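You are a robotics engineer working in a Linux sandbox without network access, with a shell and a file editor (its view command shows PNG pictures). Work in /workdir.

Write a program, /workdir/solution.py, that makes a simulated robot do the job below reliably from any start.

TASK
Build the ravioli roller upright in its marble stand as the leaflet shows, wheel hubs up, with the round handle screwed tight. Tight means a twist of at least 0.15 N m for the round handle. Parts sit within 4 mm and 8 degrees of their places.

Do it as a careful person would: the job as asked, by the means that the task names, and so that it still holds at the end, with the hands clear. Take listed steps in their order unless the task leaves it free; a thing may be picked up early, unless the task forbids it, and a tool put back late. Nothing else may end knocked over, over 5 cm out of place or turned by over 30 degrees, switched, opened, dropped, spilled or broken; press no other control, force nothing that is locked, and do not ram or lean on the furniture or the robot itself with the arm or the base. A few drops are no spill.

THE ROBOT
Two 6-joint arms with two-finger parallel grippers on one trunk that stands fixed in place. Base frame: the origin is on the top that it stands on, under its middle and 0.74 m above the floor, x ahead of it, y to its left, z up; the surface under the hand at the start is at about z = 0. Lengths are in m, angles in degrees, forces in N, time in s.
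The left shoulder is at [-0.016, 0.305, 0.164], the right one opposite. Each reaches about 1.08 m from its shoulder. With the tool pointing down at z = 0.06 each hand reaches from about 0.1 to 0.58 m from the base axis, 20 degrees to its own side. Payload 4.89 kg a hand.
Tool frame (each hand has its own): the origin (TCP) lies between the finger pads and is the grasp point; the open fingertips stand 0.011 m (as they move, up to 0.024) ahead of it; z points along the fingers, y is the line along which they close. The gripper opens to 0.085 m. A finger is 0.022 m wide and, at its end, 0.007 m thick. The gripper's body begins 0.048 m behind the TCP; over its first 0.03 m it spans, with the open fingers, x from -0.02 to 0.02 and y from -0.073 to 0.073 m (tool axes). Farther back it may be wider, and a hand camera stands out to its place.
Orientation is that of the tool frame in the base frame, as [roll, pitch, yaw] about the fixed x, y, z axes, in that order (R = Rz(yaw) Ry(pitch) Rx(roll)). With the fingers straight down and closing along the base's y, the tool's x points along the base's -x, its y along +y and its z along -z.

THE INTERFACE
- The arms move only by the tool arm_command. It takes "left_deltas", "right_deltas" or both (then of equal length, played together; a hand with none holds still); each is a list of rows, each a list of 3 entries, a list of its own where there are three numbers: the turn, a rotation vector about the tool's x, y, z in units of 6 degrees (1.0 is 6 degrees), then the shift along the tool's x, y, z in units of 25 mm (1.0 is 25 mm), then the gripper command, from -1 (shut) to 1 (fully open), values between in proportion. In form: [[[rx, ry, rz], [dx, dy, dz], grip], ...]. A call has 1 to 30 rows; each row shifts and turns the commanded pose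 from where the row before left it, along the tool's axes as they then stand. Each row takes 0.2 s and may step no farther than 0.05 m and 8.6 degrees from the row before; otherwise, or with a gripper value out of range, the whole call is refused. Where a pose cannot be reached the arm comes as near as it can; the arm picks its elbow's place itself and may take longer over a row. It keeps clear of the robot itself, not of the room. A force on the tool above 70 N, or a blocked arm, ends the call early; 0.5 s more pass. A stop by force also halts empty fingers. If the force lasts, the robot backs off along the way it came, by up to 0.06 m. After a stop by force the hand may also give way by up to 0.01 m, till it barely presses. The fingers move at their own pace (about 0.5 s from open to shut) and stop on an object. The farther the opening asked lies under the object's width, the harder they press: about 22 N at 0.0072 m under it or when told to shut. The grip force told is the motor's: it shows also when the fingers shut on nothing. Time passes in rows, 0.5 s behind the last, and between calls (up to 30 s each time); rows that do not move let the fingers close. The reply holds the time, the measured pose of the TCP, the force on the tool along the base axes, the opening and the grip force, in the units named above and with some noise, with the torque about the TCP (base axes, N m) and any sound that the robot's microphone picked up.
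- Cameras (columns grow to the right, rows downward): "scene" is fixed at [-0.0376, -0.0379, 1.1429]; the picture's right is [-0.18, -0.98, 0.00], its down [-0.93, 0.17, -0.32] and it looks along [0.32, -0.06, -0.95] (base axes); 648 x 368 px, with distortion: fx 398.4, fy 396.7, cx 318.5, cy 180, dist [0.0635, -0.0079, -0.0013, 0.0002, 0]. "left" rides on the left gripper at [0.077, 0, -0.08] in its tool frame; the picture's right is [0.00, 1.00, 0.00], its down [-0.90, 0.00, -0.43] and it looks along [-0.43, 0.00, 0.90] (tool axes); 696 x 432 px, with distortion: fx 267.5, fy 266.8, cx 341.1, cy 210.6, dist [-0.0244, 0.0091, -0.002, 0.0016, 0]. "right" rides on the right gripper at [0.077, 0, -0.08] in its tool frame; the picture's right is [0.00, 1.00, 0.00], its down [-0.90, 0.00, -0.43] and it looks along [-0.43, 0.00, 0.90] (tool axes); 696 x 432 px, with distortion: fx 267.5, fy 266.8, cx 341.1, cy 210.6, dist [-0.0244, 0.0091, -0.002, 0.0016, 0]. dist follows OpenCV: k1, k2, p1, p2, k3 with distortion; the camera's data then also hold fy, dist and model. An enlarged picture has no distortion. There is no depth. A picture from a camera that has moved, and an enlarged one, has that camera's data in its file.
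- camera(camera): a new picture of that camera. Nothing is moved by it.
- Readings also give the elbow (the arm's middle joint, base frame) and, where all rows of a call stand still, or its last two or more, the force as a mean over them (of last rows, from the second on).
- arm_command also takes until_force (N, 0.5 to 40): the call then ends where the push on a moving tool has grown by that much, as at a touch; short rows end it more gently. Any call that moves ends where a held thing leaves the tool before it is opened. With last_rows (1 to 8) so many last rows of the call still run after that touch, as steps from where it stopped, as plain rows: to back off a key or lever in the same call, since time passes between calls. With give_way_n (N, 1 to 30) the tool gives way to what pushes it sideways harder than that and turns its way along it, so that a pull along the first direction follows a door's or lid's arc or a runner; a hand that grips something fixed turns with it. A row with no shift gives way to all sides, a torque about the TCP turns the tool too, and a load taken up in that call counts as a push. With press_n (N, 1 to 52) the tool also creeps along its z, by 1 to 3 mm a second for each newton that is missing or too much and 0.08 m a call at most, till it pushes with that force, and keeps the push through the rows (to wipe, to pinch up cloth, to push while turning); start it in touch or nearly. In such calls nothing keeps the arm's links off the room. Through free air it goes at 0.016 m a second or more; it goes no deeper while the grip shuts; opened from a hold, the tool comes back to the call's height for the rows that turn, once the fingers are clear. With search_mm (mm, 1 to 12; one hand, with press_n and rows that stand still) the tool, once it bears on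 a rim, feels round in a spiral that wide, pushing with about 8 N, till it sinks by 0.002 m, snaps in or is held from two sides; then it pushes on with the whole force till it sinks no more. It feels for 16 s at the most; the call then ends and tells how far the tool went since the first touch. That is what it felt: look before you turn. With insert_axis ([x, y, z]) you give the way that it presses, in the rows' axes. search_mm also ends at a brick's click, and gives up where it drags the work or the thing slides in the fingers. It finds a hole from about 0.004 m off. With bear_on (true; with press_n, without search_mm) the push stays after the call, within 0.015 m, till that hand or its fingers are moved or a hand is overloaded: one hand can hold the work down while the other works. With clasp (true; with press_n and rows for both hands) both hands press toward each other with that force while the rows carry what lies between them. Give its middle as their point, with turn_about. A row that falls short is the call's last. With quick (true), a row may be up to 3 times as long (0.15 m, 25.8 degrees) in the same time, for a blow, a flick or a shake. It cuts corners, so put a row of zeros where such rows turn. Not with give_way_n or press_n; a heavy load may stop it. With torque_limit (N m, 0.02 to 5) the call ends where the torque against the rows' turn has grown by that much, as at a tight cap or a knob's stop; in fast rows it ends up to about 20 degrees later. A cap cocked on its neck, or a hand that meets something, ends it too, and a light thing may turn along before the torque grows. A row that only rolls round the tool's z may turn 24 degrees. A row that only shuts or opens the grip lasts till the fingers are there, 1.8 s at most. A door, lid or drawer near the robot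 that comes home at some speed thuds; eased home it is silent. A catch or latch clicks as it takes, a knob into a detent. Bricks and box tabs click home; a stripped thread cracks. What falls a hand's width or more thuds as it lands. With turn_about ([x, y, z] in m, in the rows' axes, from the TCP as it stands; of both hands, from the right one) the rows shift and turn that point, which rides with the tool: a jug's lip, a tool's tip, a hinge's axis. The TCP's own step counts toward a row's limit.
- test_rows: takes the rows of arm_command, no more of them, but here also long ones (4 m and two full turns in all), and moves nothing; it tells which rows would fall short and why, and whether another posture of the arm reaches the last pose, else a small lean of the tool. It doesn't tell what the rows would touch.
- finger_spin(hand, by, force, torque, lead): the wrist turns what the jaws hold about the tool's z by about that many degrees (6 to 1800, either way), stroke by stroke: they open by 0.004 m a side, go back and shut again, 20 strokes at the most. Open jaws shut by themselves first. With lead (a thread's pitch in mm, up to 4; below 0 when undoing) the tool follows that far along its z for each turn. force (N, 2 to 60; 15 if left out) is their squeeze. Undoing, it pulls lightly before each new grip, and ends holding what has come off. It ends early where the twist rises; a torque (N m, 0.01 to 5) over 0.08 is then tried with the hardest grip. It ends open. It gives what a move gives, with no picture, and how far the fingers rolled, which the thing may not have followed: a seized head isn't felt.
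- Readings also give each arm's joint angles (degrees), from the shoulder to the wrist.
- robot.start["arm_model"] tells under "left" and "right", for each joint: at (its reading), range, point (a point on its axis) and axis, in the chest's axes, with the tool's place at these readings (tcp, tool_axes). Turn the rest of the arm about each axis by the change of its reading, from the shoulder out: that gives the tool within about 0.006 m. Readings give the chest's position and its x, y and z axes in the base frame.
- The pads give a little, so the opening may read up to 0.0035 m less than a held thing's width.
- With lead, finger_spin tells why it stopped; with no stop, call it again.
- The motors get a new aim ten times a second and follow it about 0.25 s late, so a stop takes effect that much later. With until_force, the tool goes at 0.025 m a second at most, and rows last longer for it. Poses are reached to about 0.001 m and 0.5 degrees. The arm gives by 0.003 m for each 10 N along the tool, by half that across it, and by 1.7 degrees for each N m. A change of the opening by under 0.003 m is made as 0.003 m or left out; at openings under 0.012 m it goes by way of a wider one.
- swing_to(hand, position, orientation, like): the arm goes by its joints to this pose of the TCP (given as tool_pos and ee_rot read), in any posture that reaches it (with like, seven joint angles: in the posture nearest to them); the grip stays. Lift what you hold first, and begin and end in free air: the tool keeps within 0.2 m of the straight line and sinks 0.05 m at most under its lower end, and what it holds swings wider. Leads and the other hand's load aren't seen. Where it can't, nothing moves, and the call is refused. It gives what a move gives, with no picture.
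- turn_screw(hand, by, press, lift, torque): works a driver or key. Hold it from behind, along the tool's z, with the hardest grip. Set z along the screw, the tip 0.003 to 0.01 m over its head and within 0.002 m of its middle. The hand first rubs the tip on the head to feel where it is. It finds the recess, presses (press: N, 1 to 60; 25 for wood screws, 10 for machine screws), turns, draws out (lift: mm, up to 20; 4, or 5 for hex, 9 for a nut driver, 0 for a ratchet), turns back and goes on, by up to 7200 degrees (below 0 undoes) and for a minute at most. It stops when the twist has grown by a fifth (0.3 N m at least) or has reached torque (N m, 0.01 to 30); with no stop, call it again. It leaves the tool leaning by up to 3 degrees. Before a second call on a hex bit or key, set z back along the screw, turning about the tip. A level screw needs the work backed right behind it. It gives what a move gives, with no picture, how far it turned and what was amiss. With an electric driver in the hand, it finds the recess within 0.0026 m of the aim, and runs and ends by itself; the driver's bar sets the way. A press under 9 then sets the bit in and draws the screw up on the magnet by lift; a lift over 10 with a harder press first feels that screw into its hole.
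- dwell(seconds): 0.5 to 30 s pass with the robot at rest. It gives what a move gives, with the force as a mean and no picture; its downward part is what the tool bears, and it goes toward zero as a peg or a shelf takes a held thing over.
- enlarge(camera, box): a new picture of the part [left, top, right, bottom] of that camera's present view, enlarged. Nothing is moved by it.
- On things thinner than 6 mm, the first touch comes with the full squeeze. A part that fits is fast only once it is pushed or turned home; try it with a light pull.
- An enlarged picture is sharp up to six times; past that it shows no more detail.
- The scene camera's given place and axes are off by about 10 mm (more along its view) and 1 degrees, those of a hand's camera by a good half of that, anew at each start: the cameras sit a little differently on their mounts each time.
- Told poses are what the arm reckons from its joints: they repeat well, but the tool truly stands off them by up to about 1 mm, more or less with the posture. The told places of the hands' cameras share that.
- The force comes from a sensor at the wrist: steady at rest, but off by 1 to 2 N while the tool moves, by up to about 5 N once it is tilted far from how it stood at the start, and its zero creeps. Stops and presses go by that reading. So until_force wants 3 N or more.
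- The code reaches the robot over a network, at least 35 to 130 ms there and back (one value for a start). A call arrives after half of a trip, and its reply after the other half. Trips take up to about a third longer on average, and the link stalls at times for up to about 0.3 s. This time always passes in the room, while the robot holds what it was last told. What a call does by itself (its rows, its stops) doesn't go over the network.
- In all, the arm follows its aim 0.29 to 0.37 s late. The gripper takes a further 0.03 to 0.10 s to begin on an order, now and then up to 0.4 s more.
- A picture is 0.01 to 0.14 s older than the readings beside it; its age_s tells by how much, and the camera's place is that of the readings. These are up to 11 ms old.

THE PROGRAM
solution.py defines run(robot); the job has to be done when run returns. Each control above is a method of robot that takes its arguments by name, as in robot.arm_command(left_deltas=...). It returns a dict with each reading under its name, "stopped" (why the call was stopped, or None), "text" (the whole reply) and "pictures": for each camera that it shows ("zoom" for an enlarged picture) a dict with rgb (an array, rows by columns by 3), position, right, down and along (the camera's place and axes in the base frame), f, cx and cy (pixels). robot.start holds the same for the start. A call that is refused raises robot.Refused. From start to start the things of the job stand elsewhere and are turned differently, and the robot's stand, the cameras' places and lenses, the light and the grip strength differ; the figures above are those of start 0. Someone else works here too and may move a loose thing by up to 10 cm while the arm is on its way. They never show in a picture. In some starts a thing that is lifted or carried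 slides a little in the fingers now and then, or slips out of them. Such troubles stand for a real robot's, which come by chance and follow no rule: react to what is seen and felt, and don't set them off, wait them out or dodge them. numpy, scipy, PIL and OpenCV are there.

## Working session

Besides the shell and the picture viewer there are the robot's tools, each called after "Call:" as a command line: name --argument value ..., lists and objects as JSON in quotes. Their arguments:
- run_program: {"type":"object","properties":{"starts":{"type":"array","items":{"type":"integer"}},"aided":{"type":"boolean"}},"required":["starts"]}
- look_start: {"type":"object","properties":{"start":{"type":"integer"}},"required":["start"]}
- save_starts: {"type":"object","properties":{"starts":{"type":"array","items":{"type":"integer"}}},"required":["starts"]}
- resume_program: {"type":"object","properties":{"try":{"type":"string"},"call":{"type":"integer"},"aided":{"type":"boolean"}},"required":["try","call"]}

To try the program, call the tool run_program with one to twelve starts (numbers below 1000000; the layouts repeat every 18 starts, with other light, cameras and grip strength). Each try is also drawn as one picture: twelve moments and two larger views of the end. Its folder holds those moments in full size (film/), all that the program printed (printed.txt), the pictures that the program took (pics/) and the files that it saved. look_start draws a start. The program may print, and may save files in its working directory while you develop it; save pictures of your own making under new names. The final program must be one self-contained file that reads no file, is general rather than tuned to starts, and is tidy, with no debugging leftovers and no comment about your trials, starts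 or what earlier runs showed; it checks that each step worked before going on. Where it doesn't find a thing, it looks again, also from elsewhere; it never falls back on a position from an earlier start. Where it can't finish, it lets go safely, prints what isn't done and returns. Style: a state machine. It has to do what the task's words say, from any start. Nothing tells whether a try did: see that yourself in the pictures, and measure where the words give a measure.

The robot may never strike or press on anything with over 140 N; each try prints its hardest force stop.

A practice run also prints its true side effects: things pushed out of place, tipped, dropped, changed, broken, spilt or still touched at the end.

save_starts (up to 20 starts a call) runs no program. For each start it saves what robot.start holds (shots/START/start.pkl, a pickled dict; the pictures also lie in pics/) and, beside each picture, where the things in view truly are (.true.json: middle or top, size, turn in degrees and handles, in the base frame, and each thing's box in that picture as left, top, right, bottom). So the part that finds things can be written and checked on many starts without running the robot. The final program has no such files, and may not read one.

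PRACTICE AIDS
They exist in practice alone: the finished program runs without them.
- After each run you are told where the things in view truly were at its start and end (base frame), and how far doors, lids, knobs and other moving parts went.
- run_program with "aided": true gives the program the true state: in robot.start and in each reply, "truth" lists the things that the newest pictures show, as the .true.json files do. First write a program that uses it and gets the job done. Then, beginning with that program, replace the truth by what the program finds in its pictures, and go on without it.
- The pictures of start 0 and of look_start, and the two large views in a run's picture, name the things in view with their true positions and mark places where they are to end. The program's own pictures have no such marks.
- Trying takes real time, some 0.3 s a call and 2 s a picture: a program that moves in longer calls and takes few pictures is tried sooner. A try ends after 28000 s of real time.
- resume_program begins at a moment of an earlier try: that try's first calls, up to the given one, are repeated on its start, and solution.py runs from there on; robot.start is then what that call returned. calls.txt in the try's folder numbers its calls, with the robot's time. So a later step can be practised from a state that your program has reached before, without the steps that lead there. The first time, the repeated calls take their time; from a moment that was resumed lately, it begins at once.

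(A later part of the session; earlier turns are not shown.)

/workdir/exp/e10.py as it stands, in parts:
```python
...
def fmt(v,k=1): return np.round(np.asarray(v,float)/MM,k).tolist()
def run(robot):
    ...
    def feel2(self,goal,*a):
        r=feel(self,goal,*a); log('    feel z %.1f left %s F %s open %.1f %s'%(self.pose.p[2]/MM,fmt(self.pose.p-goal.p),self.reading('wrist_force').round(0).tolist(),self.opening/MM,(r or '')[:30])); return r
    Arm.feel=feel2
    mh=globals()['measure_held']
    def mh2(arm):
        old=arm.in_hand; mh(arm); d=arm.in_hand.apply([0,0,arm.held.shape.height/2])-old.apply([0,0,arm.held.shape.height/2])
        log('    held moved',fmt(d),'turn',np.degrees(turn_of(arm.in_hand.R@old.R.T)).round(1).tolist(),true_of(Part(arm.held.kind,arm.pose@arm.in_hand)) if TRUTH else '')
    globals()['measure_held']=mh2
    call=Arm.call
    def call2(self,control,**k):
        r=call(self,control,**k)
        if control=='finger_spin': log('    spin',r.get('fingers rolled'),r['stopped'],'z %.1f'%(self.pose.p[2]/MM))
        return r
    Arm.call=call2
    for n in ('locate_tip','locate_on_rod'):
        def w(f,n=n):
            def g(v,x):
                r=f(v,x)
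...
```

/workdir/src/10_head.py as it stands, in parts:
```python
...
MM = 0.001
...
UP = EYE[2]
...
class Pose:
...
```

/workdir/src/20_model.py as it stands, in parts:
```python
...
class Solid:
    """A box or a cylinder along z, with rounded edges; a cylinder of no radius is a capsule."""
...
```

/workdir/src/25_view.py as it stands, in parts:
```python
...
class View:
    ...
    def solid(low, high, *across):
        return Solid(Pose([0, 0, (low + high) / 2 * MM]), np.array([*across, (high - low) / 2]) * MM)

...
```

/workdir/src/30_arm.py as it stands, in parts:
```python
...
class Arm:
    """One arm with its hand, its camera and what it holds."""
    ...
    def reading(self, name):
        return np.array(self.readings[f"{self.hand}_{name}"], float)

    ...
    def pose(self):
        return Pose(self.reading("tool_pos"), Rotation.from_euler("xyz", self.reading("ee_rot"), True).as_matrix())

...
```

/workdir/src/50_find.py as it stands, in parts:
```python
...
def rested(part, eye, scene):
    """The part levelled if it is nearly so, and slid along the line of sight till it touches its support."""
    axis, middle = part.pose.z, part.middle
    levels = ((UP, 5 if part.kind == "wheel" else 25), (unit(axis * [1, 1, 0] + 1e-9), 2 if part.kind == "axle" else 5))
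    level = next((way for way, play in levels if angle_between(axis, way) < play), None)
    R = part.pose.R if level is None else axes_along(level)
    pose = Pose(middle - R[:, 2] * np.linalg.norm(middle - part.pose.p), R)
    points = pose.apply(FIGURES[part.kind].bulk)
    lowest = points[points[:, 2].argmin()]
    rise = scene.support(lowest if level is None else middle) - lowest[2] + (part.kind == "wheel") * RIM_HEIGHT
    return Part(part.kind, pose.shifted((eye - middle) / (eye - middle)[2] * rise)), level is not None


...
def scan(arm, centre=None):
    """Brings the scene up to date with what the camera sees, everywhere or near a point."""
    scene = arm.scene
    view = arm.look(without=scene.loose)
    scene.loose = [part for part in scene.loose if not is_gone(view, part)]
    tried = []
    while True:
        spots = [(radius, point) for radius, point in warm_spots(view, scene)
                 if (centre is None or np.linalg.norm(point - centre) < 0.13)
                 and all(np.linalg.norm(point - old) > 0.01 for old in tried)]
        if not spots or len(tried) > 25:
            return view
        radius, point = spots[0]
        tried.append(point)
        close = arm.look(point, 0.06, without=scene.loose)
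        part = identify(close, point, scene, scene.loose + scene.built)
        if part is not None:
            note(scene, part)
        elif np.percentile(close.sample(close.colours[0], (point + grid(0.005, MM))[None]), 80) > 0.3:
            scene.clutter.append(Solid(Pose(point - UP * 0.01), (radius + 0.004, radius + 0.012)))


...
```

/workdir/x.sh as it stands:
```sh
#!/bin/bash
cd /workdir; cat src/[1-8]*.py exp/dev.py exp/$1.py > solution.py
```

```bash
cd /workdir; cut -c1-170 runs/016_start4/log.txt
```

```text
== raise_hands t=0 rec=0 built=0
== find_stand t=5 rec=0 built=0
== calibrate t=12 rec=0 built=0
== calibrate t=49 rec=1 built=0
== survey t=87 rec=2 built=0
   cpu 19
    [455.0, 201.0, 19.0] wheel err [-0.5, -0.1, -0.5] tilt 0/0
    [370.0, 218.0, 19.0] wheel err [-0.5, 0.2, -0.5] tilt 0/0
    [388.0, 303.0, 19.0] wheel err [-0.2, 0.2, -0.5] tilt 0/0
    [235.0, 297.0, 19.0] wheel err [-0.4, 0.9, -0.5] tilt 0/0
    [121.0, 81.0, 7.0] wheel err [-1.2, 1.0, -0.5] tilt 0/0
    [354.0, -189.0, 25.0] handle err [-2.4, 0.1, -0.1] tilt 90/90
    [296.0, -130.0, 27.0] long err [-1.9, 0.1, 0.0] tilt 0/0
    [187.0, 40.0, 15.0] long err [-1.5, 0.6, -0.0] tilt 0/0
    [449.0, 14.0, 24.0] axle err [-1.0, 0.5, -10.4] tilt 98/90
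    [181.0, -48.0, 8.0] short err [-1.7, 0.6, -0.0] tilt 0/0
    [320.0, 146.0, 20.0] short err [-0.8, 0.3, -0.0] tilt 0/0
    clutter [[456.0, -150.0, 12.0], [440.0, -150.0, 12.0]]
== choose t=125 rec=17 built=0
    right axle [449.0, 14.0, 24.0] lean 72 cost 1.1 spot None
== approach t=125 rec=17 built=0
    right axle err [0.4, -0.5, -0.0] tilt 90/90 [450.0, 13.0, 23.0] lean 72 cost 0.7 spot None
== grasp t=131 rec=18 built=0
    feel z 41.0 left [0.1, 0.3, -0.0] F [0.0, 1.0, -0.0] open 34.0 
== plant_axle t=145 rec=18 built=0
    held moved [-1.4, 0.4, 1.6] turn [0.0, 0.6, 0.1] axle err [-0.2, 0.5, -1.5] tilt 1/0
    feel z 107.5 left [0.3, -0.2, 0.6] F [3.0, -5.0, 0.0] open 22.0 
    feel z 87.4 left [0.6, -0.2, 3.5] F [3.0, -3.0, 2.0] open 22.0 stopped in row 4 (right hand):
== choose t=164 rec=20 built=1
    left wheel [235.0, 297.0, 19.0] lean 53 cost 0.3 spot None
== approach t=164 rec=20 built=1
    left wheel err [-0.5, -0.1, -0.5] tilt 0/0 [235.0, 296.0, 19.0] lean 53 cost 0.3 spot None
== grasp t=175 rec=21 built=1
    feel z 39.6 left [0.0, -0.1, -0.6] F [1.0, -4.0, 0.0] open 31.6 
   !! Setback the left arm did not get where it was sent (stopped in row 5 (left hand): the held thing left the tool; the commanded pose is now the measured one)
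== recover t=188 rec=21 built=1
== survey t=189 rec=21 built=1
    [455.0, 201.0, 19.0] wheel err [-0.5, -0.1, -0.5] tilt 0/0
    [370.0, 218.0, 19.0] wheel err [-0.5, 0.2, -0.5] tilt 0/0
    [388.0, 303.0, 19.0] wheel err [-0.2, 0.2, -0.5] tilt 0/0
    [121.0, 81.0, 7.0] wheel err [-1.2, 1.0, -0.5] tilt 0/0
    [354.0, -189.0, 25.0] handle err [-1.4, -2.9, -0.1] tilt 90/90
    [296.0, -130.0, 27.0] long err [-1.9, 0.1, 0.0] tilt 0/0
    [187.0, 40.0, 15.0] long err [-1.5, 0.6, -0.0] tilt 0/0
    [181.0, -48.0, 8.0] short err [-1.7, 0.6, -0.0] tilt 0/0
    [320.0, 146.0, 20.0] short err [-0.8, 0.3, -0.0] tilt 0/0
    [235.0, 295.0, 19.0] wheel err [0.3, -3.0, -0.5] tilt 0/0
    clutter [[456.0, -150.0, 12.0], [440.0, -150.0, 12.0], [448.0, -155.0, 12.0]]
== choose t=197 rec=23 built=1
    left wheel [235.0, 295.0, 19.0] lean 53 cost 0.3 spot None
== approach t=197 rec=23 built=1
    left wheel err [-0.2, 0.2, -0.5] tilt 0/0 [235.0, 298.0, 19.0] lean 53 cost 0.3 spot None
== grasp t=211 rec=24 built=1
    feel z 41.5 left [-0.8, 0.6, 1.3] F [1.0, -3.0, 0.0] open 32.0 
== thread t=224 rec=24 built=1
    held moved [0.3, 0.2, 0.2] turn [0.0, 0.4, 0.0] wheel err [-0.9, 0.0, 0.1] tilt 0/0
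    locate_tip [-0.6, 0.4, 0.0]
    feel z 283.0 left [0.0, -0.1, -0.1] F [1.0, -3.0, 2.0] open 20.0 
    feel z 124.2 left [-0.8, -0.4, 5.1] F [1.0, -3.0, 4.0] open 20.0 stopped in row 24 (left hand):
== choose t=246 rec=26 built=2
    left long [296.0, -130.0, 27.0] lean 53 cost 0.8 spot None
== approach t=246 rec=26 built=2
    left long err [-0.8, -0.3, 0.0] tilt 0/0 [297.0, -130.0, 27.0] lean 53 cost 0.8 spot None
== grasp t=258 rec=27 built=2
    feel z 41.5 left [0.2, -0.6, 0.5] F [-1.0, 1.0, 1.0] open 36.8 
== thread t=272 rec=27 built=2
   !! Setback the left arm did not get where it was sent (stopped in row 8 (left hand): the held thing left the tool; the commanded pose is now the measured one)
== recover t=275 rec=27 built=2
== survey t=276 rec=27 built=2
    [455.0, 201.0, 19.0] wheel err [-0.5, -0.1, -0.5] tilt 0/0
    [370.0, 218.0, 19.0] wheel err [-0.5, 0.2, -0.5] tilt 0/0
    [388.0, 303.0, 19.0] wheel err [-0.2, 0.2, -0.5] tilt 0/0
    [121.0, 81.0, 7.0] wheel err [-1.2, 1.0, -0.5] tilt 0/0
    [354.0, -189.0, 25.0] handle err [-1.4, -2.9, -0.1] tilt 90/90
    [187.0, 40.0, 15.0] long err [-1.5, 0.6, -0.0] tilt 0/0
    [181.0, -48.0, 8.0] short err [-1.7, 0.6, -0.0] tilt 0/0
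    [320.0, 146.0, 20.0] short err [-0.8, 0.3, -0.0] tilt 0/0
    [307.0, -120.0, 27.0] long err [-1.0, -1.5, 0.0] tilt 0/0
    clutter [[456.0, -150.0, 12.0], [440.0, -150.0, 12.0], [448.0, -155.0, 12.0], [449.0, -154.0, 12.0]]
== choose t=285 rec=29 built=2
    left long [307.0, -120.0, 27.0] lean 53 cost 0.8 spot None
== approach t=285 rec=29 built=2
    left long err [-1.2, -0.0, 0.0] tilt 0/0 [307.0, -118.0, 27.0] lean 53 cost 0.8 spot None
== grasp t=298 rec=30 built=2
    feel z 41.2 left [0.1, -0.8, 0.2] F [-0.0, -1.0, -0.0] open 36.8 
== thread t=312 rec=30 built=2
    held moved [0.3, 0.2, 0.6] turn [0.2, 0.0, 0.1] long err [-0.2, -0.2, -0.6] tilt 0/0
    locate_tip [-0.2, -0.1, 0.0]
    feel z 284.5 left [-0.4, -0.2, 0.3] F [1.0, -3.0, -1.0] open 23.2 
    feel z 138.0 left [0.1, -0.0, 4.8] F [0.0, -2.0, 1.0] open 23.2 stopped in row 22 (left hand):
== choose t=333 rec=32 built=3
    left wheel [388.0, 303.0, 19.0] lean 53 cost 0.4 spot None
== approach t=333 rec=32 built=3
    left wheel err [-0.4, -0.5, -0.5] tilt 0/0 [388.0, 303.0, 19.0] lean 53 cost 0.4 spot None
== grasp t=342 rec=33 built=3
    feel z 39.6 left [0.5, -0.3, -0.6] F [0.0, -3.0, 3.0] open 32.0 
== thread t=355 rec=33 built=3
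    held moved [-0.0, 0.2, -0.5] turn [-0.1, 0.1, -0.1] wheel err [-0.7, -0.1, 0.4] tilt 0/1
    locate_tip [-0.4, 0.3, 0.0]
    feel z 283.5 left [-0.1, -0.0, 0.6] F [1.0, -3.0, 2.0] open 19.6 
    feel z 167.2 left [-0.1, -0.1, 5.3] F [0.0, -3.0, 4.0] open 19.6 stopped in row 18 (left hand):
== choose t=376 rec=35 built=4
    left short [320.0, 146.0, 20.0] lean 53 cost 0.4 spot None
== approach t=376 rec=35 built=4
    left short err [-0.4, -0.2, -0.0] tilt 0/0 [321.0, 146.0, 20.0] lean 53 cost 0.4 spot None
== grasp t=381 rec=36 built=4
    feel z 37.3 left [-0.8, 0.2, -0.5] F [1.0, -3.0, 2.0] open 36.4 
== thread t=394 rec=36 built=4
    held moved [0.6, 0.3, 1.6] turn [-0.4, -5.2, -0.4] short err [-0.8, 0.6, -0.5] tilt 5/5
    locate_tip [-0.6, 0.2, 0.0]
    feel z 280.0 left [-0.2, 0.2, 0.1] F [1.0, -3.0, 3.0] open 23.2 
    feel z 176.5 left [0.2, -1.0, 4.6] F [0.0, -3.0, 6.0] open 23.2 stopped in row 16 (left hand):
== choose t=414 rec=38 built=5
    left wheel [370.0, 218.0, 19.0] lean 53 cost 0.4 spot None
== approach t=414 rec=38 built=5
    left wheel err [-0.3, -0.3, -0.5] tilt 0/0 [370.0, 218.0, 19.0] lean 53 cost 0.4 spot None
== grasp t=419 rec=39 built=5
    feel z 40.0 left [0.2, 1.0, -0.2] F [1.0, -3.0, 0.0] open 32.0 
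   !! Setback the left arm did not get where it was sent (stopped in row 5 (left hand): the held thing left the tool; the commanded pose is now the measured one)
== recover t=432 rec=39 built=5
== survey t=433 rec=39 built=5
    [455.0, 201.0, 19.0] wheel err [-0.5, -0.1, -0.5] tilt 0/0
    [121.0, 81.0, 7.0] wheel err [-1.2, 1.0, -0.5] tilt 0/0
    [354.0, -189.0, 25.0] handle err [-1.4, -2.9, -0.1] tilt 90/90
    [187.0, 40.0, 15.0] long err [-1.5, 0.6, -0.0] tilt 0/0
    [181.0, -48.0, 8.0] short err [-1.7, 0.6, -0.0] tilt 0/0
    [370.0, 215.0, 19.0] wheel err [0.3, -3.4, -0.5] tilt 0/0
    clutter [[456.0, -150.0, 12.0], [440.0, -150.0, 12.0], [448.0, -155.0, 12.0], [449.0, -154.0, 12.0], [449.0, -155.0, 12.0]]
== choose t=442 rec=41 built=5
    left wheel [370.0, 215.0, 19.0] lean 53 cost 0.4 spot None
== approach t=442 rec=41 built=5
    left wheel err [-0.1, -0.6, -0.5] tilt 0/0 [370.0, 217.0, 19.0] lean 53 cost 0.4 spot None
== grasp t=455 rec=42 built=5
    feel z 39.7 left [-0.0, 0.8, -0.5] F [2.0, -3.0, 3.0] open 32.0 
   !! Setback the left arm did not get where it was sent (stopped in row 6 (left hand): the held thing left the tool; the commanded pose is now the measured one)
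== recover t=468 rec=42 built=5
== survey t=469 rec=42 built=5
    [455.0, 201.0, 19.0] wheel err [-0.5, -0.1, -0.5] tilt 0/0
    [121.0, 81.0, 7.0] wheel err [-1.2, 1.0, -0.5] tilt 0/0
    [354.0, -189.0, 25.0] handle err [-1.4, -2.9, -0.1] tilt 90/90
    [187.0, 40.0, 15.0] long err [-1.5, 0.6, -0.0] tilt 0/0
    [181.0, -48.0, 8.0] short err [-1.7, 0.6, -0.0] tilt 0/0
    [370.0, 216.0, 19.0] wheel err [0.5, -1.9, -0.5] tilt 0/0
    clutter [[456.0, -150.0, 12.0], [440.0, -150.0, 12.0], [448.0, -155.0, 12.0], [449.0, -154.0, 12.0], [449.0, -155.0, 12.0]]
== choose t=477 rec=45 built=5
    left wheel [370.0, 216.0, 19.0] lean 53 cost 0.5 spot None
== approach t=477 rec=45 built=5
    left wheel err [-0.3, -0.2, -0.5] tilt 0/0 [370.0, 218.0, 19.0] lean 53 cost 0.5 spot None
== grasp t=490 rec=46 built=5
    feel z 40.1 left [0.6, -0.3, -0.1] F [1.0, -1.0, 4.0] open 32.0 
== thread t=504 rec=46 built=5
    held moved [0.3, 0.2, -0.8] turn [0.1, 0.1, -0.1] wheel err [-0.7, 0.1, 0.6] tilt 0/1
    locate_tip [-0.4, 0.2, 0.0]
    feel z 282.2 left [0.4, -0.7, -0.2] F [2.0, -3.0, 2.0] open 19.6 
    feel z 195.7 left [-0.4, -0.8, 5.3] F [1.0, -3.0, 4.0] open 19.6 stopped in row 14 (left hand):
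== choose t=523 rec=48 built=6
    left short [181.0, -48.0, 8.0] lean 59 cost 0.9 spot None
== approach t=523 rec=48 built=6
    left short err [-0.7, -0.3, -0.0] tilt 0/0 [182.0, -49.0, 8.0] lean 59 cost 0.6 spot None
== grasp t=533 rec=49 built=6
    feel z 24.1 left [-0.2, -0.5, -0.3] F [-1.0, 0.0, 1.0] open 37.2 
== thread t=547 rec=49 built=6
    held moved [0.9, 0.2, 0.9] turn [0.3, -0.0, 0.2] short err [-0.6, -0.0, -0.4] tilt 0/0
    locate_tip [-0.3, -0.1, 0.0]
    feel z 279.0 left [0.1, -0.1, -0.1] F [0.0, -1.0, 0.0] open 24.8 
    feel z 204.3 left [0.2, 0.7, 4.2] F [0.0, -1.0, 2.0] open 24.8 stopped in row 12 (left hand):
== choose t=569 rec=51 built=7
    right wheel [121.0, 81.0, 7.0] lean 53 cost 0.5 spot None
== approach t=569 rec=51 built=7
    right wheel err [1.0, 0.2, -0.5] tilt 0/0 [123.0, 80.0, 6.0] lean 53 cost 0.5 spot None
== grasp t=579 rec=52 built=7
    feel z 28.7 left [0.1, 0.7, 0.5] F [1.0, -2.0, 1.0] open 32.0 
== thread t=593 rec=52 built=7
    held moved [-0.3, 0.1, 0.4] turn [0.3, 0.3, 0.1] wheel err [0.7, 0.3, -0.2] tilt 0/2
    locate_tip [1.0, 0.1, 0.0]
    feel z 284.4 left [1.0, 0.3, 0.7] F [1.0, -2.0, -0.0] open 18.8 
    feel z 276.2 left [1.1, 0.1, 55.5] F [1.0, -2.0, -1.0] open 18.8 stopped in row 3 (right hand):
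    feel z 225.8 left [-0.6, -1.1, 5.1] F [1.0, -2.0, 1.0] open 18.8 stopped in row 8 (right hand):
== choose t=615 rec=54 built=8
    right long [187.0, 40.0, 15.0] lean 53 cost 1.1 spot None
== approach t=615 rec=54 built=8
    right long err [0.8, 0.4, -0.0] tilt 0/0 [190.0, 39.0, 15.0] lean 53 cost 0.5 spot None
== grasp t=620 rec=55 built=8
    feel z 39.3 left [0.5, -0.2, 0.3] F [1.0, -2.0, 0.0] open 36.8 
== thread t=634 rec=55 built=8
    held moved [0.4, 0.2, 0.3] turn [0.2, 0.6, 0.1] long err [0.2, 0.6, -1.0] tilt 1/0
    locate_tip [1.0, 0.0, 0.0]
    feel z 294.5 left [0.0, -0.2, 0.5] F [1.0, -2.0, -1.0] open 23.2 
    feel z 248.3 left [0.1, -0.0, 4.3] F [1.0, -2.0, 1.0] open 23.2 stopped in row 8 (right hand):
== choose t=651 rec=57 built=9
    left wheel [455.0, 201.0, 19.0] lean 53 cost 0.6 spot None
== approach t=651 rec=57 built=9
    left wheel err [-0.3, -0.7, -0.5] tilt 0/0 [456.0, 200.0, 19.0] lean 53 cost 0.6 spot None
== grasp t=662 rec=58 built=9
    feel z 40.1 left [-0.2, 0.1, -0.1] F [1.0, -2.0, -0.0] open 31.6 
== thread t=673 rec=58 built=9
    held moved [-1.8, 0.2, 0.4] turn [-0.0, -2.5, -0.0] wheel err [-0.9, -0.6, 0.5] tilt 3/3
    locate_tip [-0.2, -0.4, 0.0]
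    feel z 284.2 left [-0.4, 0.1, -0.1] F [2.0, -4.0, -0.0] open 18.4 
    feel z 269.6 left [-0.0, 0.3, 5.3] F [2.0, -4.0, 2.0] open 18.4 stopped in row 3 (left hand): 
== choose t=690 rec=60 built=10
    left handle [354.0, -189.0, 25.0] lean 50 cost 0.9 spot [333.0, -153.0, 12.0]
== approach t=690 rec=60 built=10
    left handle err [-0.8, -0.3, -0.1] tilt 90/90 [354.0, -186.0, 25.0] lean 50 cost 0.9 spot [333.0, -153.0, 12.0]
== grasp t=696 rec=61 built=10
    feel z 41.5 left [0.0, -0.7, 0.4] F [-0.0, 1.0, 2.0] open 38.4 
== set_down t=710 rec=61 built=10
    held moved [-1.2, 0.2, -0.4] turn [-0.1, -0.3, -0.1] handle err [-0.3, 0.0, -0.3] tilt 0/0
    feel z 66.3 left [0.2, -0.3, 4.2] F [2.0, -4.0, 2.0] open 25.6 stopped in row 8 (left hand): 
== choose t=725 rec=62 built=10
    right handle [333.0, -153.0, 47.0] lean 0 cost 0.5 spot None
== approach t=725 rec=62 built=10
    right handle err [0.8, 0.0, 0.0] tilt 0/0 [335.0, -153.0, 47.0] lean 0 cost 0.5 spot None
== grasp t=735 rec=64 built=10
    feel z 75.6 left [0.3, -0.2, -0.0] F [-0.0, 0.0, -0.0] open 37.2 
== thread t=749 rec=64 built=10
    held moved [0.7, 0.2, -1.2] turn [0.2, 0.0, 0.0] handle err [0.9, 0.4, 0.2] tilt 0/0
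    locate_tip [1.3, 0.4, 0.0]
    feel z 322.7 left [-0.3, -0.8, 4.3] F [-0.0, 1.0, 1.0] open 25.6 stopped in row 5 (right hand):
== tighten t=761 rec=66 built=10
    spin 1050.0 None z 318.9
    spin 386.0 the twist at the wrist rose to the torque asked for z 317.9
== check_seat t=876 rec=66 built=10
    locate_on_rod [3.5, 0.8, 0.3]
== finish t=881 rec=67 built=11
== recover t=881 rec=67 built=11
end t=886
```

View /workdir/runs/016_start4/film.png

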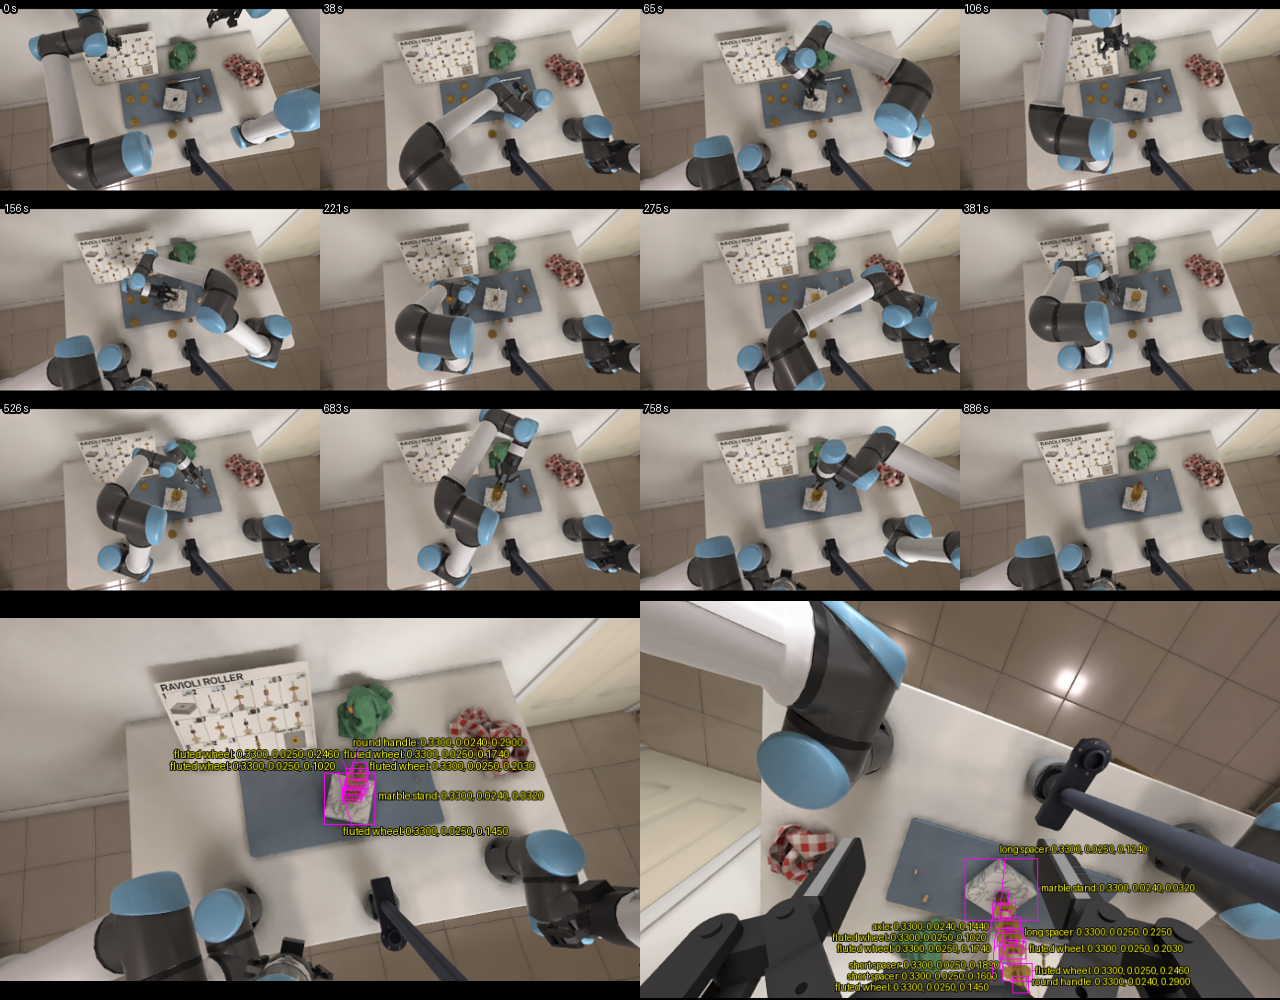

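```bash
cd /workdir && head -c 1500 runs/016_start4/calls.txt; grep -n "left the tool" runs/016_start4/calls.txt | cut -c1-250; ls runs/016_start4 | head -20
```

```text
1 1.2 s arm_command
2 2.4 s arm_command
3 3.5 s arm_command
4 4.8 s arm_command
5 8.6 s arm_command
6 11.5 s arm_command
7 12.4 s arm_command
8 12.4 s enlarge
9 16.5 s arm_command
10 20.7 s arm_command
11 21.6 s arm_command
12 21.6 s enlarge
13 26.2 s arm_command
14 27.6 s arm_command
15 28.5 s arm_command
16 28.5 s enlarge
17 33.1 s arm_command
18 34.5 s arm_command
19 35.4 s arm_command
20 35.4 s enlarge
21 37.4 s arm_command
22 38.3 s arm_command
23 38.3 s enlarge
24 42.7 s arm_command
25 43.6 s arm_command
26 43.6 s enlarge
27 47.8 s arm_command
28 48.7 s arm_command
29 48.8 s enlarge
30 55.7 s arm_command
31 59.6 s arm_command
32 60.5 s arm_command
33 60.6 s enlarge
34 65.2 s arm_command
35 66.5 s arm_command
36 67.4 s arm_command
37 67.4 s enlarge
38 71.8 s arm_command
39 73.2 s arm_command
40 74.1 s arm_command
41 74.1 s enlarge
42 75.9 s arm_command
43 76.8 s arm_command
44 76.8 s enlarge
45 81.4 s arm_command
46 82.3 s arm_command
47 82.3 s enlarge
48 86.1 s arm_command
49 87.0 s arm_command
50 87.0 s enlarge
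51 93.7 s arm_command
52 97.3 s arm_command
53 98.2 s arm_command
54 98.2 s enlarge
55 98.4 s enlarge
56 98.5 s enlarge
57 99.9 s enlarge
58 101.4 s enlarge
59 102.8 s enlarge
60 104.2 s enlarge
61 105.5 s enlarge
62 107.1 s enlarge
63 108.5 s enlarge
64 109.9 s enlarge
65 111.4 s enlarge
66 112.9 s enlarge
67 114.2 s enlarge
68 115.6 s enlarge
69 120.7 s arm_command
70 124.3 s arm_command
71 125.2 s arm_command
72 125.2 s enlarge
73 125.4 s enlarge
74 126.9 s acalls.txt
film
film.png
log.txt
pics
printed.txt
rec
solution.py
```

```bash
cd /workdir && python3 - <<'EOF'
s=open('src/50_find.py').read()
s=s.replace("2 if part.kind == \"axle\" else 5))","10 if part.kind == \"axle\" else 5))")
s=s.replace("""            scene.clutter.append(Solid(Pose(point - UP * 0.01), (radius + 0.004, radius + 0.012)))""",
"""            scene.clutter = [solid for solid in scene.clutter if np.linalg.norm((solid.pose.p - point)[:2]) > 0.01]
            scene.clutter.append(Solid(Pose(point - UP * 0.01), (radius + 0.004, radius + 0.012)))""")
open('src/50_find.py','w').write(s)
s=open('exp/e10.py').read()
s=s.replace("""        if control=='finger_spin'""","""        T=[t for t in r.get('truth') or [] if t['name']=='marble stand']
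        print('%.1f'%r['time_s'],self.hand,control,len(k.get(self.hand+'_deltas',())),'p',fmt(self.pose.p),'F',self.reading('wrist_force').round(1).tolist(),'T',self.reading('wrist_torque').round(2).tolist(),'open %.1f'%(self.opening/MM),'grip',self.reading('finger_force'),r['stopped'] or '',[x for x in r['text'].split('\\n') if 'sound' in x or 'heard' in x or 'thud' in x] or '',file=CL,flush=True)
        if control=='finger_spin'""")
s=s.replace("    call=Arm.call\n","    call=Arm.call; CL=open('calls.log','w')\n")
open('exp/e10.py','w').write(s)
EOF
./x.sh e10
```

```text
(no output)
```

Call:
run_program --starts '[0,1,2,3]' --aided true

```text
start 0: the program ran to its end; ended at 993 s after 712 calls; force stops 0; side effects: none; picture: runs/017_start0/film.png
truly, at the start (base frame, m): marble stand middle [0.245, -0.1, 0.032], turned -90.0 degrees; axle middle [0.4, -0.22, 0.023], turned 83.0 degrees; fluted wheel middle [0.089, -0.125, 0.007], turned -3.0 degrees; long spacer middle [0.12, -0.242, 0.012], turned 95.0 degrees; fluted wheel middle [0.17, 0.123, 0.019], turned 64.0 degrees; short spacer middle [0.184, -0.217, 0.02], turned -36.0 degrees; fluted wheel middle [0.281, 0.068, 0.019], turned -56.0 degrees; short spacer middle [0.445, -0.077, 0.02], turned -111.0 degrees; fluted wheel middle [0.386, 0.148, 0.019], turned 70.0 degrees; long spacer middle [0.439, -0.159, 0.027], turned 17.0 degrees; fluted wheel middle [0.406, 0.051, 0.019], turned 107.0 degrees; ravioli roller leaflet middle [0.573, 0.179, 0.133], turned -92.0 degrees; ravioli roller board middle [0.305, -0.1, 0.012], turned -90.0 degrees; green t-shirt middle [0.583, -0.24, 0.032], its own corners (two of the hem, then the upper outer ends) [[0.504, -0.245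, 0.001], [0.576, -0.236, 0.001], [0.632, -0.339, 0.001], [0.528, -0.164, 0.001]], the middle of its top edge [0.667, -0.263, 0.005], 21% lying open; red tea towel middle [0.41, -0.623, 0.02], its own corners [[0.519, -0.547, 0.001], [0.467, -0.646, 0.001], [0.463, -0.658, 0.013], [0.324, -0.585, 0.006]], 22% lying open
truly, at the end (base frame, m): 
PLANT_AXLE: the axle did not go in
PLANT_AXLE: the axle did not go in
PLANT_AXLE: the axle did not go in
FIND_STAND: the stand is not to be seen
FIND_STAND: the stand is not to be seen
THREAD: the left arm did not get where it was sent (stopped in row 17 (left hand): the held thing left the tool; the commanded pose is now the measured one)
THREAD: the fluted wheel does not come to its seat
FIND_STAND: the left arm did not get where it was sent (stopped in row 17 (left hand): the held thing left the tool; the commanded pose is now the measured one)
GRASP: the fingers did not close on the fluted wheel
FIND_STAND: the stand is not to be seen
THREAD: the fluted wheel does not come to its seat
FIND_STAND: the stand is not to be seen
THREAD: the fluted wheel does not come to its seat
THREAD: the fluted wheel does not come to its seat
FIND_STAND: the stand is not to be seen
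FIND_STAND: the stand is not to be seen
FIND_STAND: the stand is not to be seen
THREAD: the fluted wheel can't be put in its place as it is held
Not done: still to be fitted are fluted wheel, long spacer, fluted wheel, short spacer, fluted wheel, short spacer, fluted wheel, long spacer, fluted wheel, round handle.

start 1: the program ran to its end; ended at 550 s after 372 calls; force stops 0; side effects: none; picture: runs/017_start1/film.png
truly, at the start (base frame, m): marble stand middle [0.295, 0.05, 0.032], turned -90.0 degrees; axle middle [0.45, -0.07, 0.023], turned 83.0 degrees; fluted wheel middle [0.201, 0.192, 0.017], turned -75.0 degrees; long spacer middle [0.222, -0.082, 0.027], turned -16.0 degrees; fluted wheel middle [0.235, 0.307, 0.019], turned 32.0 degrees; short spacer middle [0.187, -0.031, 0.008], turned 179.0 degrees; fluted wheel middle [0.331, 0.218, 0.019], turned -56.0 degrees; short spacer middle [0.514, -0.098, 0.012], turned -90.0 degrees; fluted wheel middle [0.33, 0.304, 0.019], turned -39.0 degrees; long spacer middle [0.29, -0.177, 0.027], turned 151.0 degrees; fluted wheel middle [0.437, 0.239, 0.019], turned -70.0 degrees; round handle middle [0.36, -0.205, 0.047], turned -90.0 degrees; ravioli roller leaflet middle [0.63, 0.3, 0.133], turned -90.0 degrees; green t-shirt middle [0.633, -0.091, 0.032], its own corners (two of the hem, then the upper outer ends) [[0.554, -0.095, 0.001], [0.626, -0.087, 0.001], [0.682, -0.189, 0.001], [0.578, -0.014, 0.001]], the middle of its top edge [0.717, -0.113, 0.005], 21% lying open; red tea towel middle [0.46, -0.473, 0.02], its own corners [[0.569, -0.397, 0.001], [0.516, -0.496, 0.001], [0.513, -0.508, 0.013], [0.373, -0.435, 0.006]], 22% lying open
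truly, at the end (base frame, m): marble stand middle [0.295, 0.05, 0.032], turned -90.0 degrees; axle middle [0.295, 0.05, 0.144], turned 180.0 degrees; fluted wheel middle [0.2, 0.192, 0.017], turned -75.0 degrees; long spacer middle [0.222, -0.082, 0.027], turned -15.0 degrees; fluted wheel middle [0.295, 0.05, 0.103], turned 85.0 degrees; short spacer middle [0.295, 0.049, 0.16], turned 164.0 degrees; fluted wheel middle [0.296, 0.05, 0.174], turned -36.0 degrees; short spacer middle [0.514, -0.098, 0.012], turned -90.0 degrees; fluted wheel middle [0.295, 0.05, 0.146], turned -19.0 degrees; long spacer middle [0.296, 0.049, 0.124], turned 82.0 degrees; fluted wheel middle [0.437, 0.239, 0.019], turned -70.0 degrees; round handle middle [0.36, -0.205, 0.047], turned -90.0 degrees
CHOOSE: the short spacer can't be taken where it is
CHOOSE: the short spacer can't be taken where it is
CHOOSE: the short spacer can't be taken where it is
CHOOSE: the short spacer can't be taken where it is
CHOOSE: the short spacer can't be taken where it is
CHOOSE: the short spacer can't be taken where it is
CHOOSE: the short spacer can't be taken where it is
CHOOSE: the short spacer can't be taken where it is
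CHOOSE: the short spacer can't be taken where it is
CHOOSE: the short spacer can't be taken where it is
CHOOSE: the short spacer can't be taken where it is
CHOOSE: the short spacer can't be taken where it is
CHOOSE: the short spacer can't be taken where it is
CHOOSE: the short spacer can't be taken where it is
CHOOSE: the short spacer can't be taken where it is
Not done: still to be fitted are short spacer, fluted wheel, long spacer, fluted wheel, round handle.

start 2: the program ran to its end; ended at 836 s after 576 calls; force stops 0; side effects: none; picture: runs/017_start2/film.png
truly, at the start (base frame, m): marble stand middle [0.27, 0.021, 0.032], turned 74.0 degrees; axle middle [0.406, -0.119, 0.023], turned 84.0 degrees; fluted wheel middle [0.15, -0.168, 0.015], turned 119.0 degrees; long spacer middle [0.115, -0.026, 0.015], turned 36.0 degrees; fluted wheel middle [0.16, 0.238, 0.017], turned 86.0 degrees; short spacer middle [0.126, -0.087, 0.008], turned -77.0 degrees; fluted wheel middle [0.388, 0.162, 0.019], turned -134.0 degrees; short spacer middle [0.314, -0.109, 0.02], turned 69.0 degrees; fluted wheel middle [0.292, 0.257, 0.019], turned -40.0 degrees; long spacer middle [0.359, -0.104, 0.027], turned -16.0 degrees; fluted wheel middle [0.413, 0.06, 0.019], turned -17.0 degrees; round handle middle [0.25, -0.242, 0.025], turned 37.0 degrees; ravioli roller leaflet middle [0.58, 0.25, 0.133], turned -90.0 degrees; green t-shirt middle [0.583, -0.141, 0.032], its own corners (two of the hem, then the upper outer ends) [[0.504, -0.145, 0.001], [0.576, -0.137, 0.001], [0.632, -0.239, 0.001], [0.528, -0.064, 0.001]], the middle of its top edge [0.667, -0.163, 0.005], 21% lying open; ravioli roller board middle [0.313, 0.003, 0.012],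 turned -91.0 degrees
truly, at the end (base frame, m): marble stand middle [0.27, 0.021, 0.032], turned 74.0 degrees; axle middle [0.271, 0.021, 0.144], turned -105.0 degrees; fluted wheel middle [0.271, 0.021, 0.145], turned 91.0 degrees; long spacer middle [0.27, 0.021, 0.225], turned 49.0 degrees; fluted wheel middle [0.27, 0.022, 0.203], turned 120.0 degrees; short spacer middle [0.271, 0.021, 0.189], turned -96.0 degrees; fluted wheel middle [0.271, 0.022, 0.174], turned -116.0 degrees; short spacer middle [0.271, 0.022, 0.16], turned 40.0 degrees; fluted wheel middle [0.292, 0.257, 0.019], turned -40.0 degrees; long spacer middle [0.271, 0.021, 0.124], turned 6.0 degrees; fluted wheel middle [0.271, 0.022, 0.103], turned 20.0 degrees; round handle middle [0.252, -0.24, 0.025], turned 49.0 degrees
PLANT_AXLE: the axle did not go in
APPROACH: the short spacer is not where it was
GRASP: the left arm did not get where it was sent (stopped in row 6 (left hand): the held thing left the tool; the commanded pose is now the measured one)
APPROACH: the fluted wheel is not where it was
CHOOSE: the fluted wheel can't be taken where it is
CHOOSE: the fluted wheel can't be taken where it is
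CHOOSE: the fluted wheel can't be taken where it is
CHOOSE: the fluted wheel can't be taken where it is
CHOOSE: the fluted wheel can't be taken where it is
CHOOSE: the fluted wheel can't be taken where it is
CHOOSE: the fluted wheel can't be taken where it is
CHOOSE: the fluted wheel can't be taken where it is
CHOOSE: the fluted wheel can't be taken where it is
CHOOSE: the fluted wheel can't be taken where it is
CHOOSE: the fluted wheel can't be taken where it is
CHOOSE: the fluted wheel can't be taken where it is
CHOOSE: the fluted wheel can't be taken where it is
CHOOSE: the fluted wheel can't be taken where it is
Not done: still to be fitted are fluted wheel, round handle.

start 3: the program ran to its end; ended at 1043 s after 575 calls; force stops 0; side effects: none; picture: runs/017_start3/film.png
truly, at the start (base frame, m): marble stand middle [0.245, 0.0, 0.032], turned -90.0 degrees; axle middle [0.4, -0.12, 0.023], turned 83.0 degrees; fluted wheel middle [0.126, -0.084, 0.007], turned 98.0 degrees; long spacer middle [0.12, 0.073, 0.015], turned -177.0 degrees; fluted wheel middle [0.152, 0.215, 0.018], turned -19.0 degrees; short spacer middle [0.178, -0.167, 0.02], turned -32.0 degrees; fluted wheel middle [0.304, 0.152, 0.019], turned -146.0 degrees; short spacer middle [0.446, 0.079, 0.02], turned -59.0 degrees; fluted wheel middle [0.28, 0.254, 0.019], turned -39.0 degrees; long spacer middle [0.375, 0.103, 0.027], turned -162.0 degrees; fluted wheel middle [0.406, 0.197, 0.019], turned -75.0 degrees; round handle middle [0.225, -0.225, 0.025], turned 87.0 degrees; ravioli roller leaflet middle [0.58, 0.25, 0.133], turned -90.0 degrees; green t-shirt middle [0.583, -0.141, 0.032], its own corners (two of the hem, then the upper outer ends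) [[0.504, -0.145, 0.001], [0.576, -0.137, 0.001], [0.632, -0.239, 0.001], [0.528, -0.064, 0.001]], the middle of its top edge [0.667, -0.163, 0.005], 21% lying open; ravioli roller board middle [0.305, 0.0, 0.012], turned -90.0 degrees
truly, at the end (base frame, m): marble stand middle [0.245, 0.0, 0.032], turned -90.0 degrees; axle middle [0.245, 0.0, 0.144], turned 180.0 degrees; fluted wheel middle [0.246, 0.0, 0.103], turned 116.0 degrees; long spacer middle [0.405, -0.098, 0.027], turned -167.0 degrees; fluted wheel middle [0.152, 0.215, 0.018], turned -19.0 degrees; short spacer middle [0.178, -0.167, 0.02], turned -32.0 degrees; fluted wheel middle [0.304, 0.152, 0.019], turned -146.0 degrees; short spacer middle [0.446, 0.079, 0.02], turned -59.0 degrees; fluted wheel middle [0.28, 0.254, 0.019], turned -39.0 degrees; long spacer middle [0.375, 0.103, 0.027], turned -162.0 degrees; fluted wheel middle [0.406, 0.197, 0.019], turned -75.0 degrees; round handle middle [0.225, -0.225, 0.025], turned 87.0 degrees
Not done: still to be fitted are long spacer, fluted wheel, short spacer, fluted wheel, short spacer, fluted wheel, long spacer, fluted wheel, round handle.
```

```bash
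cd /workdir && grep -v "^    \[" runs/017_start0/log.txt | cut -c1-150 | head -90
```

```text
== raise_hands t=0 rec=0 built=0
== find_stand t=5 rec=0 built=0
== calibrate t=32 rec=0 built=0
== calibrate t=70 rec=1 built=0
== survey t=105 rec=2 built=0
   cpu 20
    clutter [[400.0, -299.0, 12.0], [311.0, -352.0, 12.0], [585.0, 485.0, 0.0]]
== choose t=141 rec=19 built=0
    right axle [401.0, -136.0, 23.0] lean 62 cost 1.9 spot None
== approach t=141 rec=19 built=0
    right axle err [-0.2, 0.2, 0.0] tilt 90/90 [400.0, -136.0, 23.0] lean 62 cost 1.0 spot None
== grasp t=151 rec=20 built=0
    feel z 40.7 left [0.1, 0.2, -0.6] F [-1.0, -1.0, 2.0] open 20.5 
== plant_axle t=162 rec=20 built=0
    held moved [0.0, 0.0, -4.6] turn [0.1, 0.5, -0.0] axle err [-1.1, -0.7, 2.3] tilt 1/12
    feel z 158.3 left [-0.2, -0.9, 11.6] F [-0.0, -0.0, -2.0] open 7.7 stopped in row 3 (right hand):
   !! Setback the axle did not go in
== recover t=175 rec=22 built=0
== plant_axle t=177 rec=22 built=0
    held moved [-0.1, 0.1, -1.3] turn [0.5, 1.2, 0.7] axle err [-0.4, 0.1, 2.7] tilt 1/12
    feel z 159.1 left [0.1, -0.1, 12.7] F [-0.0, -0.0, -2.0] open 7.7 stopped in row 3 (right hand):
   !! Setback the axle did not go in
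== recover t=183 rec=24 built=0
== plant_axle t=185 rec=24 built=0
    held moved [2.2, 0.0, -2.5] turn [0.5, -0.0, 0.5] axle err [1.1, -0.2, 6.3] tilt 1/11
    feel z 158.6 left [-0.4, -0.7, 15.3] F [-1.0, -0.0, -3.0] open 7.7 stopped in row 3 (right hand):
   !! Setback the axle did not go in
== recover t=192 rec=26 built=0
== plant_axle t=194 rec=26 built=0
    held moved [-12.9, 0.5, 4.3] turn [-0.2, 10.1, -0.5] axle err [3.8, 0.8, -9.5] tilt 10/11
    feel z 159.6 left [0.2, 0.2, 1.2] F [-1.0, -0.0, -1.0] open 7.7 stopped in row 6 (right hand):
    feel z 159.2 left [0.4, 0.2, 23.8] F [-0.0, -0.0, -3.0] open 7.7 stopped in row 2 (right hand):
    feel z 158.5 left [-0.4, -0.5, 23.1] F [-0.0, -0.0, -4.0] open 7.7 stopped in row 2 (right hand):
    feel z 155.9 left [0.2, 0.2, 20.5] F [-0.0, -0.0, -3.0] open 7.7 stopped in row 2 (right hand):
    feel z 154.7 left [0.2, 0.2, 19.3] F [-1.0, -0.0, -4.0] open 7.7 stopped in row 2 (right hand):
    held moved [-13.9, -0.2, -1.3] turn [-0.3, 26.3, -0.1] axle err [13.6, 0.6, -24.1] tilt 26/4
    feel z 153.0 left [-0.7, 0.0, 20.2] F [-0.0, -0.0, -3.0] open 7.7 stopped in row 2 (right hand):
    held moved [7.0, 0.1, 9.5] turn [-0.2, 0.3, -0.1] axle err [1.0, 0.6, -27.3] tilt 27/4
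    feel z 151.6 left [-0.5, 0.0, 18.4] F [0.0, -0.0, -2.0] open 7.7 stopped in row 2 (right hand):
    held moved [-4.8, -0.6, 0.5] turn [-0.7, -28.6, 0.1] axle err [4.0, 0.1, -31.4] tilt 2/4
    feel z 151.6 left [-0.3, -0.3, 1.7] F [-0.0, -1.0, 2.0] open 7.7 
    held moved [4.6, 0.0, 11.6] turn [0.2, 23.2, 0.1] axle err [-8.7, -0.0, -35.3] tilt 21/4
== choose t=229 rec=32 built=1
    left wheel [171.0, 123.0, 19.0] lean 53 cost 0.4 spot None
== approach t=229 rec=32 built=1
    left wheel err [-0.2, 0.0, -0.5] tilt 0/0 [170.0, 123.0, 19.0] lean 53 cost 0.4 spot None
== grasp t=239 rec=33 built=1
    feel z 40.3 left [0.9, -0.1, 0.1] F [-3.0, -2.0, -1.0] open 31.7 
== thread t=252 rec=33 built=1
    held moved [0.5, 0.1, 0.3] turn [0.1, 0.4, 0.0] wheel err [0.2, -0.6, 0.3] tilt 0/1
    locate_tip None
== find_stand t=257 rec=35 built=1
   !! Setback the stand is not to be seen
== recover t=281 rec=35 built=1
== thread t=282 rec=35 built=1
    held moved [0.1, 0.0, -0.0] turn [-0.0, -0.1, -0.0] wheel err [0.2, 0.0, 0.1] tilt 0/1
    locate_tip None
== find_stand t=290 rec=37 built=1
== thread t=314 rec=37 built=1
    held moved [-0.1, -0.0, 0.2] turn [0.0, -0.4, -0.0] wheel err [-0.3, -0.0, 0.4] tilt 0/1
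    locate_tip None
== find_stand t=322 rec=39 built=1
== thread t=331 rec=39 built=1
    held moved [0.1, 0.0, -0.0] turn [-0.2, 0.1, -0.1] wheel err [0.3, -0.5, -0.1] tilt 0/1
    locate_tip None
== find_stand t=341 rec=41 built=1
== thread t=357 rec=41 built=1
    held moved [-0.1, 0.0, 0.1] turn [-0.0, 0.0, -0.0] wheel err [0.3, -0.0, 0.0] tilt 0/0
    locate_tip None
== find_stand t=366 rec=43 built=1
   !! Setback the stand is not to be seen
== recover t=390 rec=43 built=1
== thread t=391 rec=43 built=1
    held moved [-4.7, -0.1, 3.3] turn [0.1, 0.5, 0.1] wheel err [-0.1, -0.4, 0.1] tilt 0/1
    locate_tip None
== find_stand t=399 rec=45 built=1
== thread t=419 rec=45 built=1
    held moved [-0.1, -0.0, 0.0] turn [-0.1, -0.1, 0.0] wheel err [0.4, 0.0, 0.6] tilt 0/0
    locate_tip None
== find_stand t=427 rec=47 built=1
== thread t=451 rec=47 built=1
   !! Setback the left arm did not get where it was sent (stopped in row 17 (left hand): the held thing left the tool; the commanded pose is now the m
== recover t=460 rec=47 built=1
== survey t=460 rec=47 built=1
    clutter [[400.0, -299.0, 12.0], [311.0, -352.0, 12.0], [585.0, 485.0, 0.0]]
== choose t=464 rec=49 built=1
    left wheel [282.0, 68.0, 19.0] lean 53 cost 0.5 spot None
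== approach t=464 rec=49 built=1
    left wheel err [0.0, 0.1, -0.5] tilt 0/0 [281.0, 68.0, 19.0] lean 53 cost 0.5 spot None
== grasp t=473 rec=50 built=1
```

```bash
cd /workdir && cat tools/ov.py; ls runs/017_start0/rec | sed -n 18,45p | tr '\n' ' '; ls runs/017_start0/pics | head -8
```

```text
# overlays of recorded identify calls: ov.py cols scale [redo] files...
import sys; sys.path.insert(0,'/workdir')
from solution import *
cols,scale=int(sys.argv[1]),float(sys.argv[2]); fs=sys.argv[3:]; redo=fs[0]=='redo'; fs=fs[redo:]
ims=[];lab=[]
for f in fs:
    a,r,T=replay(f)
    if redo: r=identify(*a)
    v=a[0]; ims.append(draw(v,[(FIGURES[r.kind],r.pose)] if r else []))
    lab.append(f.split('/')[-1][:3]+' '+(true_of(r,T)+' e%.2f L%.2f'%(edge_score([v],FIGURES[r.kind],r.pose),likeness(v,r,explained(v,a[3],MM))) if r else 'none'))
montage(ims,cols,scale,lab)
018_identify.pkl 019_identify.pkl 019_scene.pk 020_identify.pkl 021_fit_held.pkl 022_refit.pkl 023_fit_held.pkl 024_refit.pkl 025_fit_held.pkl 026_refit.pkl 027_fit_held.pkl 028_refit.pkl 029_fit_held.pkl 030_fit_held.pkl 031_fit_held.pkl 032_fit_held.pkl 032_scene.pk 033_identify.pkl 034_fit_held.pkl 035_locate_tip.pkl 036_fit_held.pkl 037_locate_tip.pkl 038_fit_held.pkl 039_locate_tip.pkl 040_fit_held.pkl 041_locate_tip.pkl 042_fit_held.pkl 043_locate_tip.pkl 000_left.json
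000_left.png
000_right.json
000_right.png
000_scene.json
000_scene.png
010_zoom.json
010_zoom.png
```

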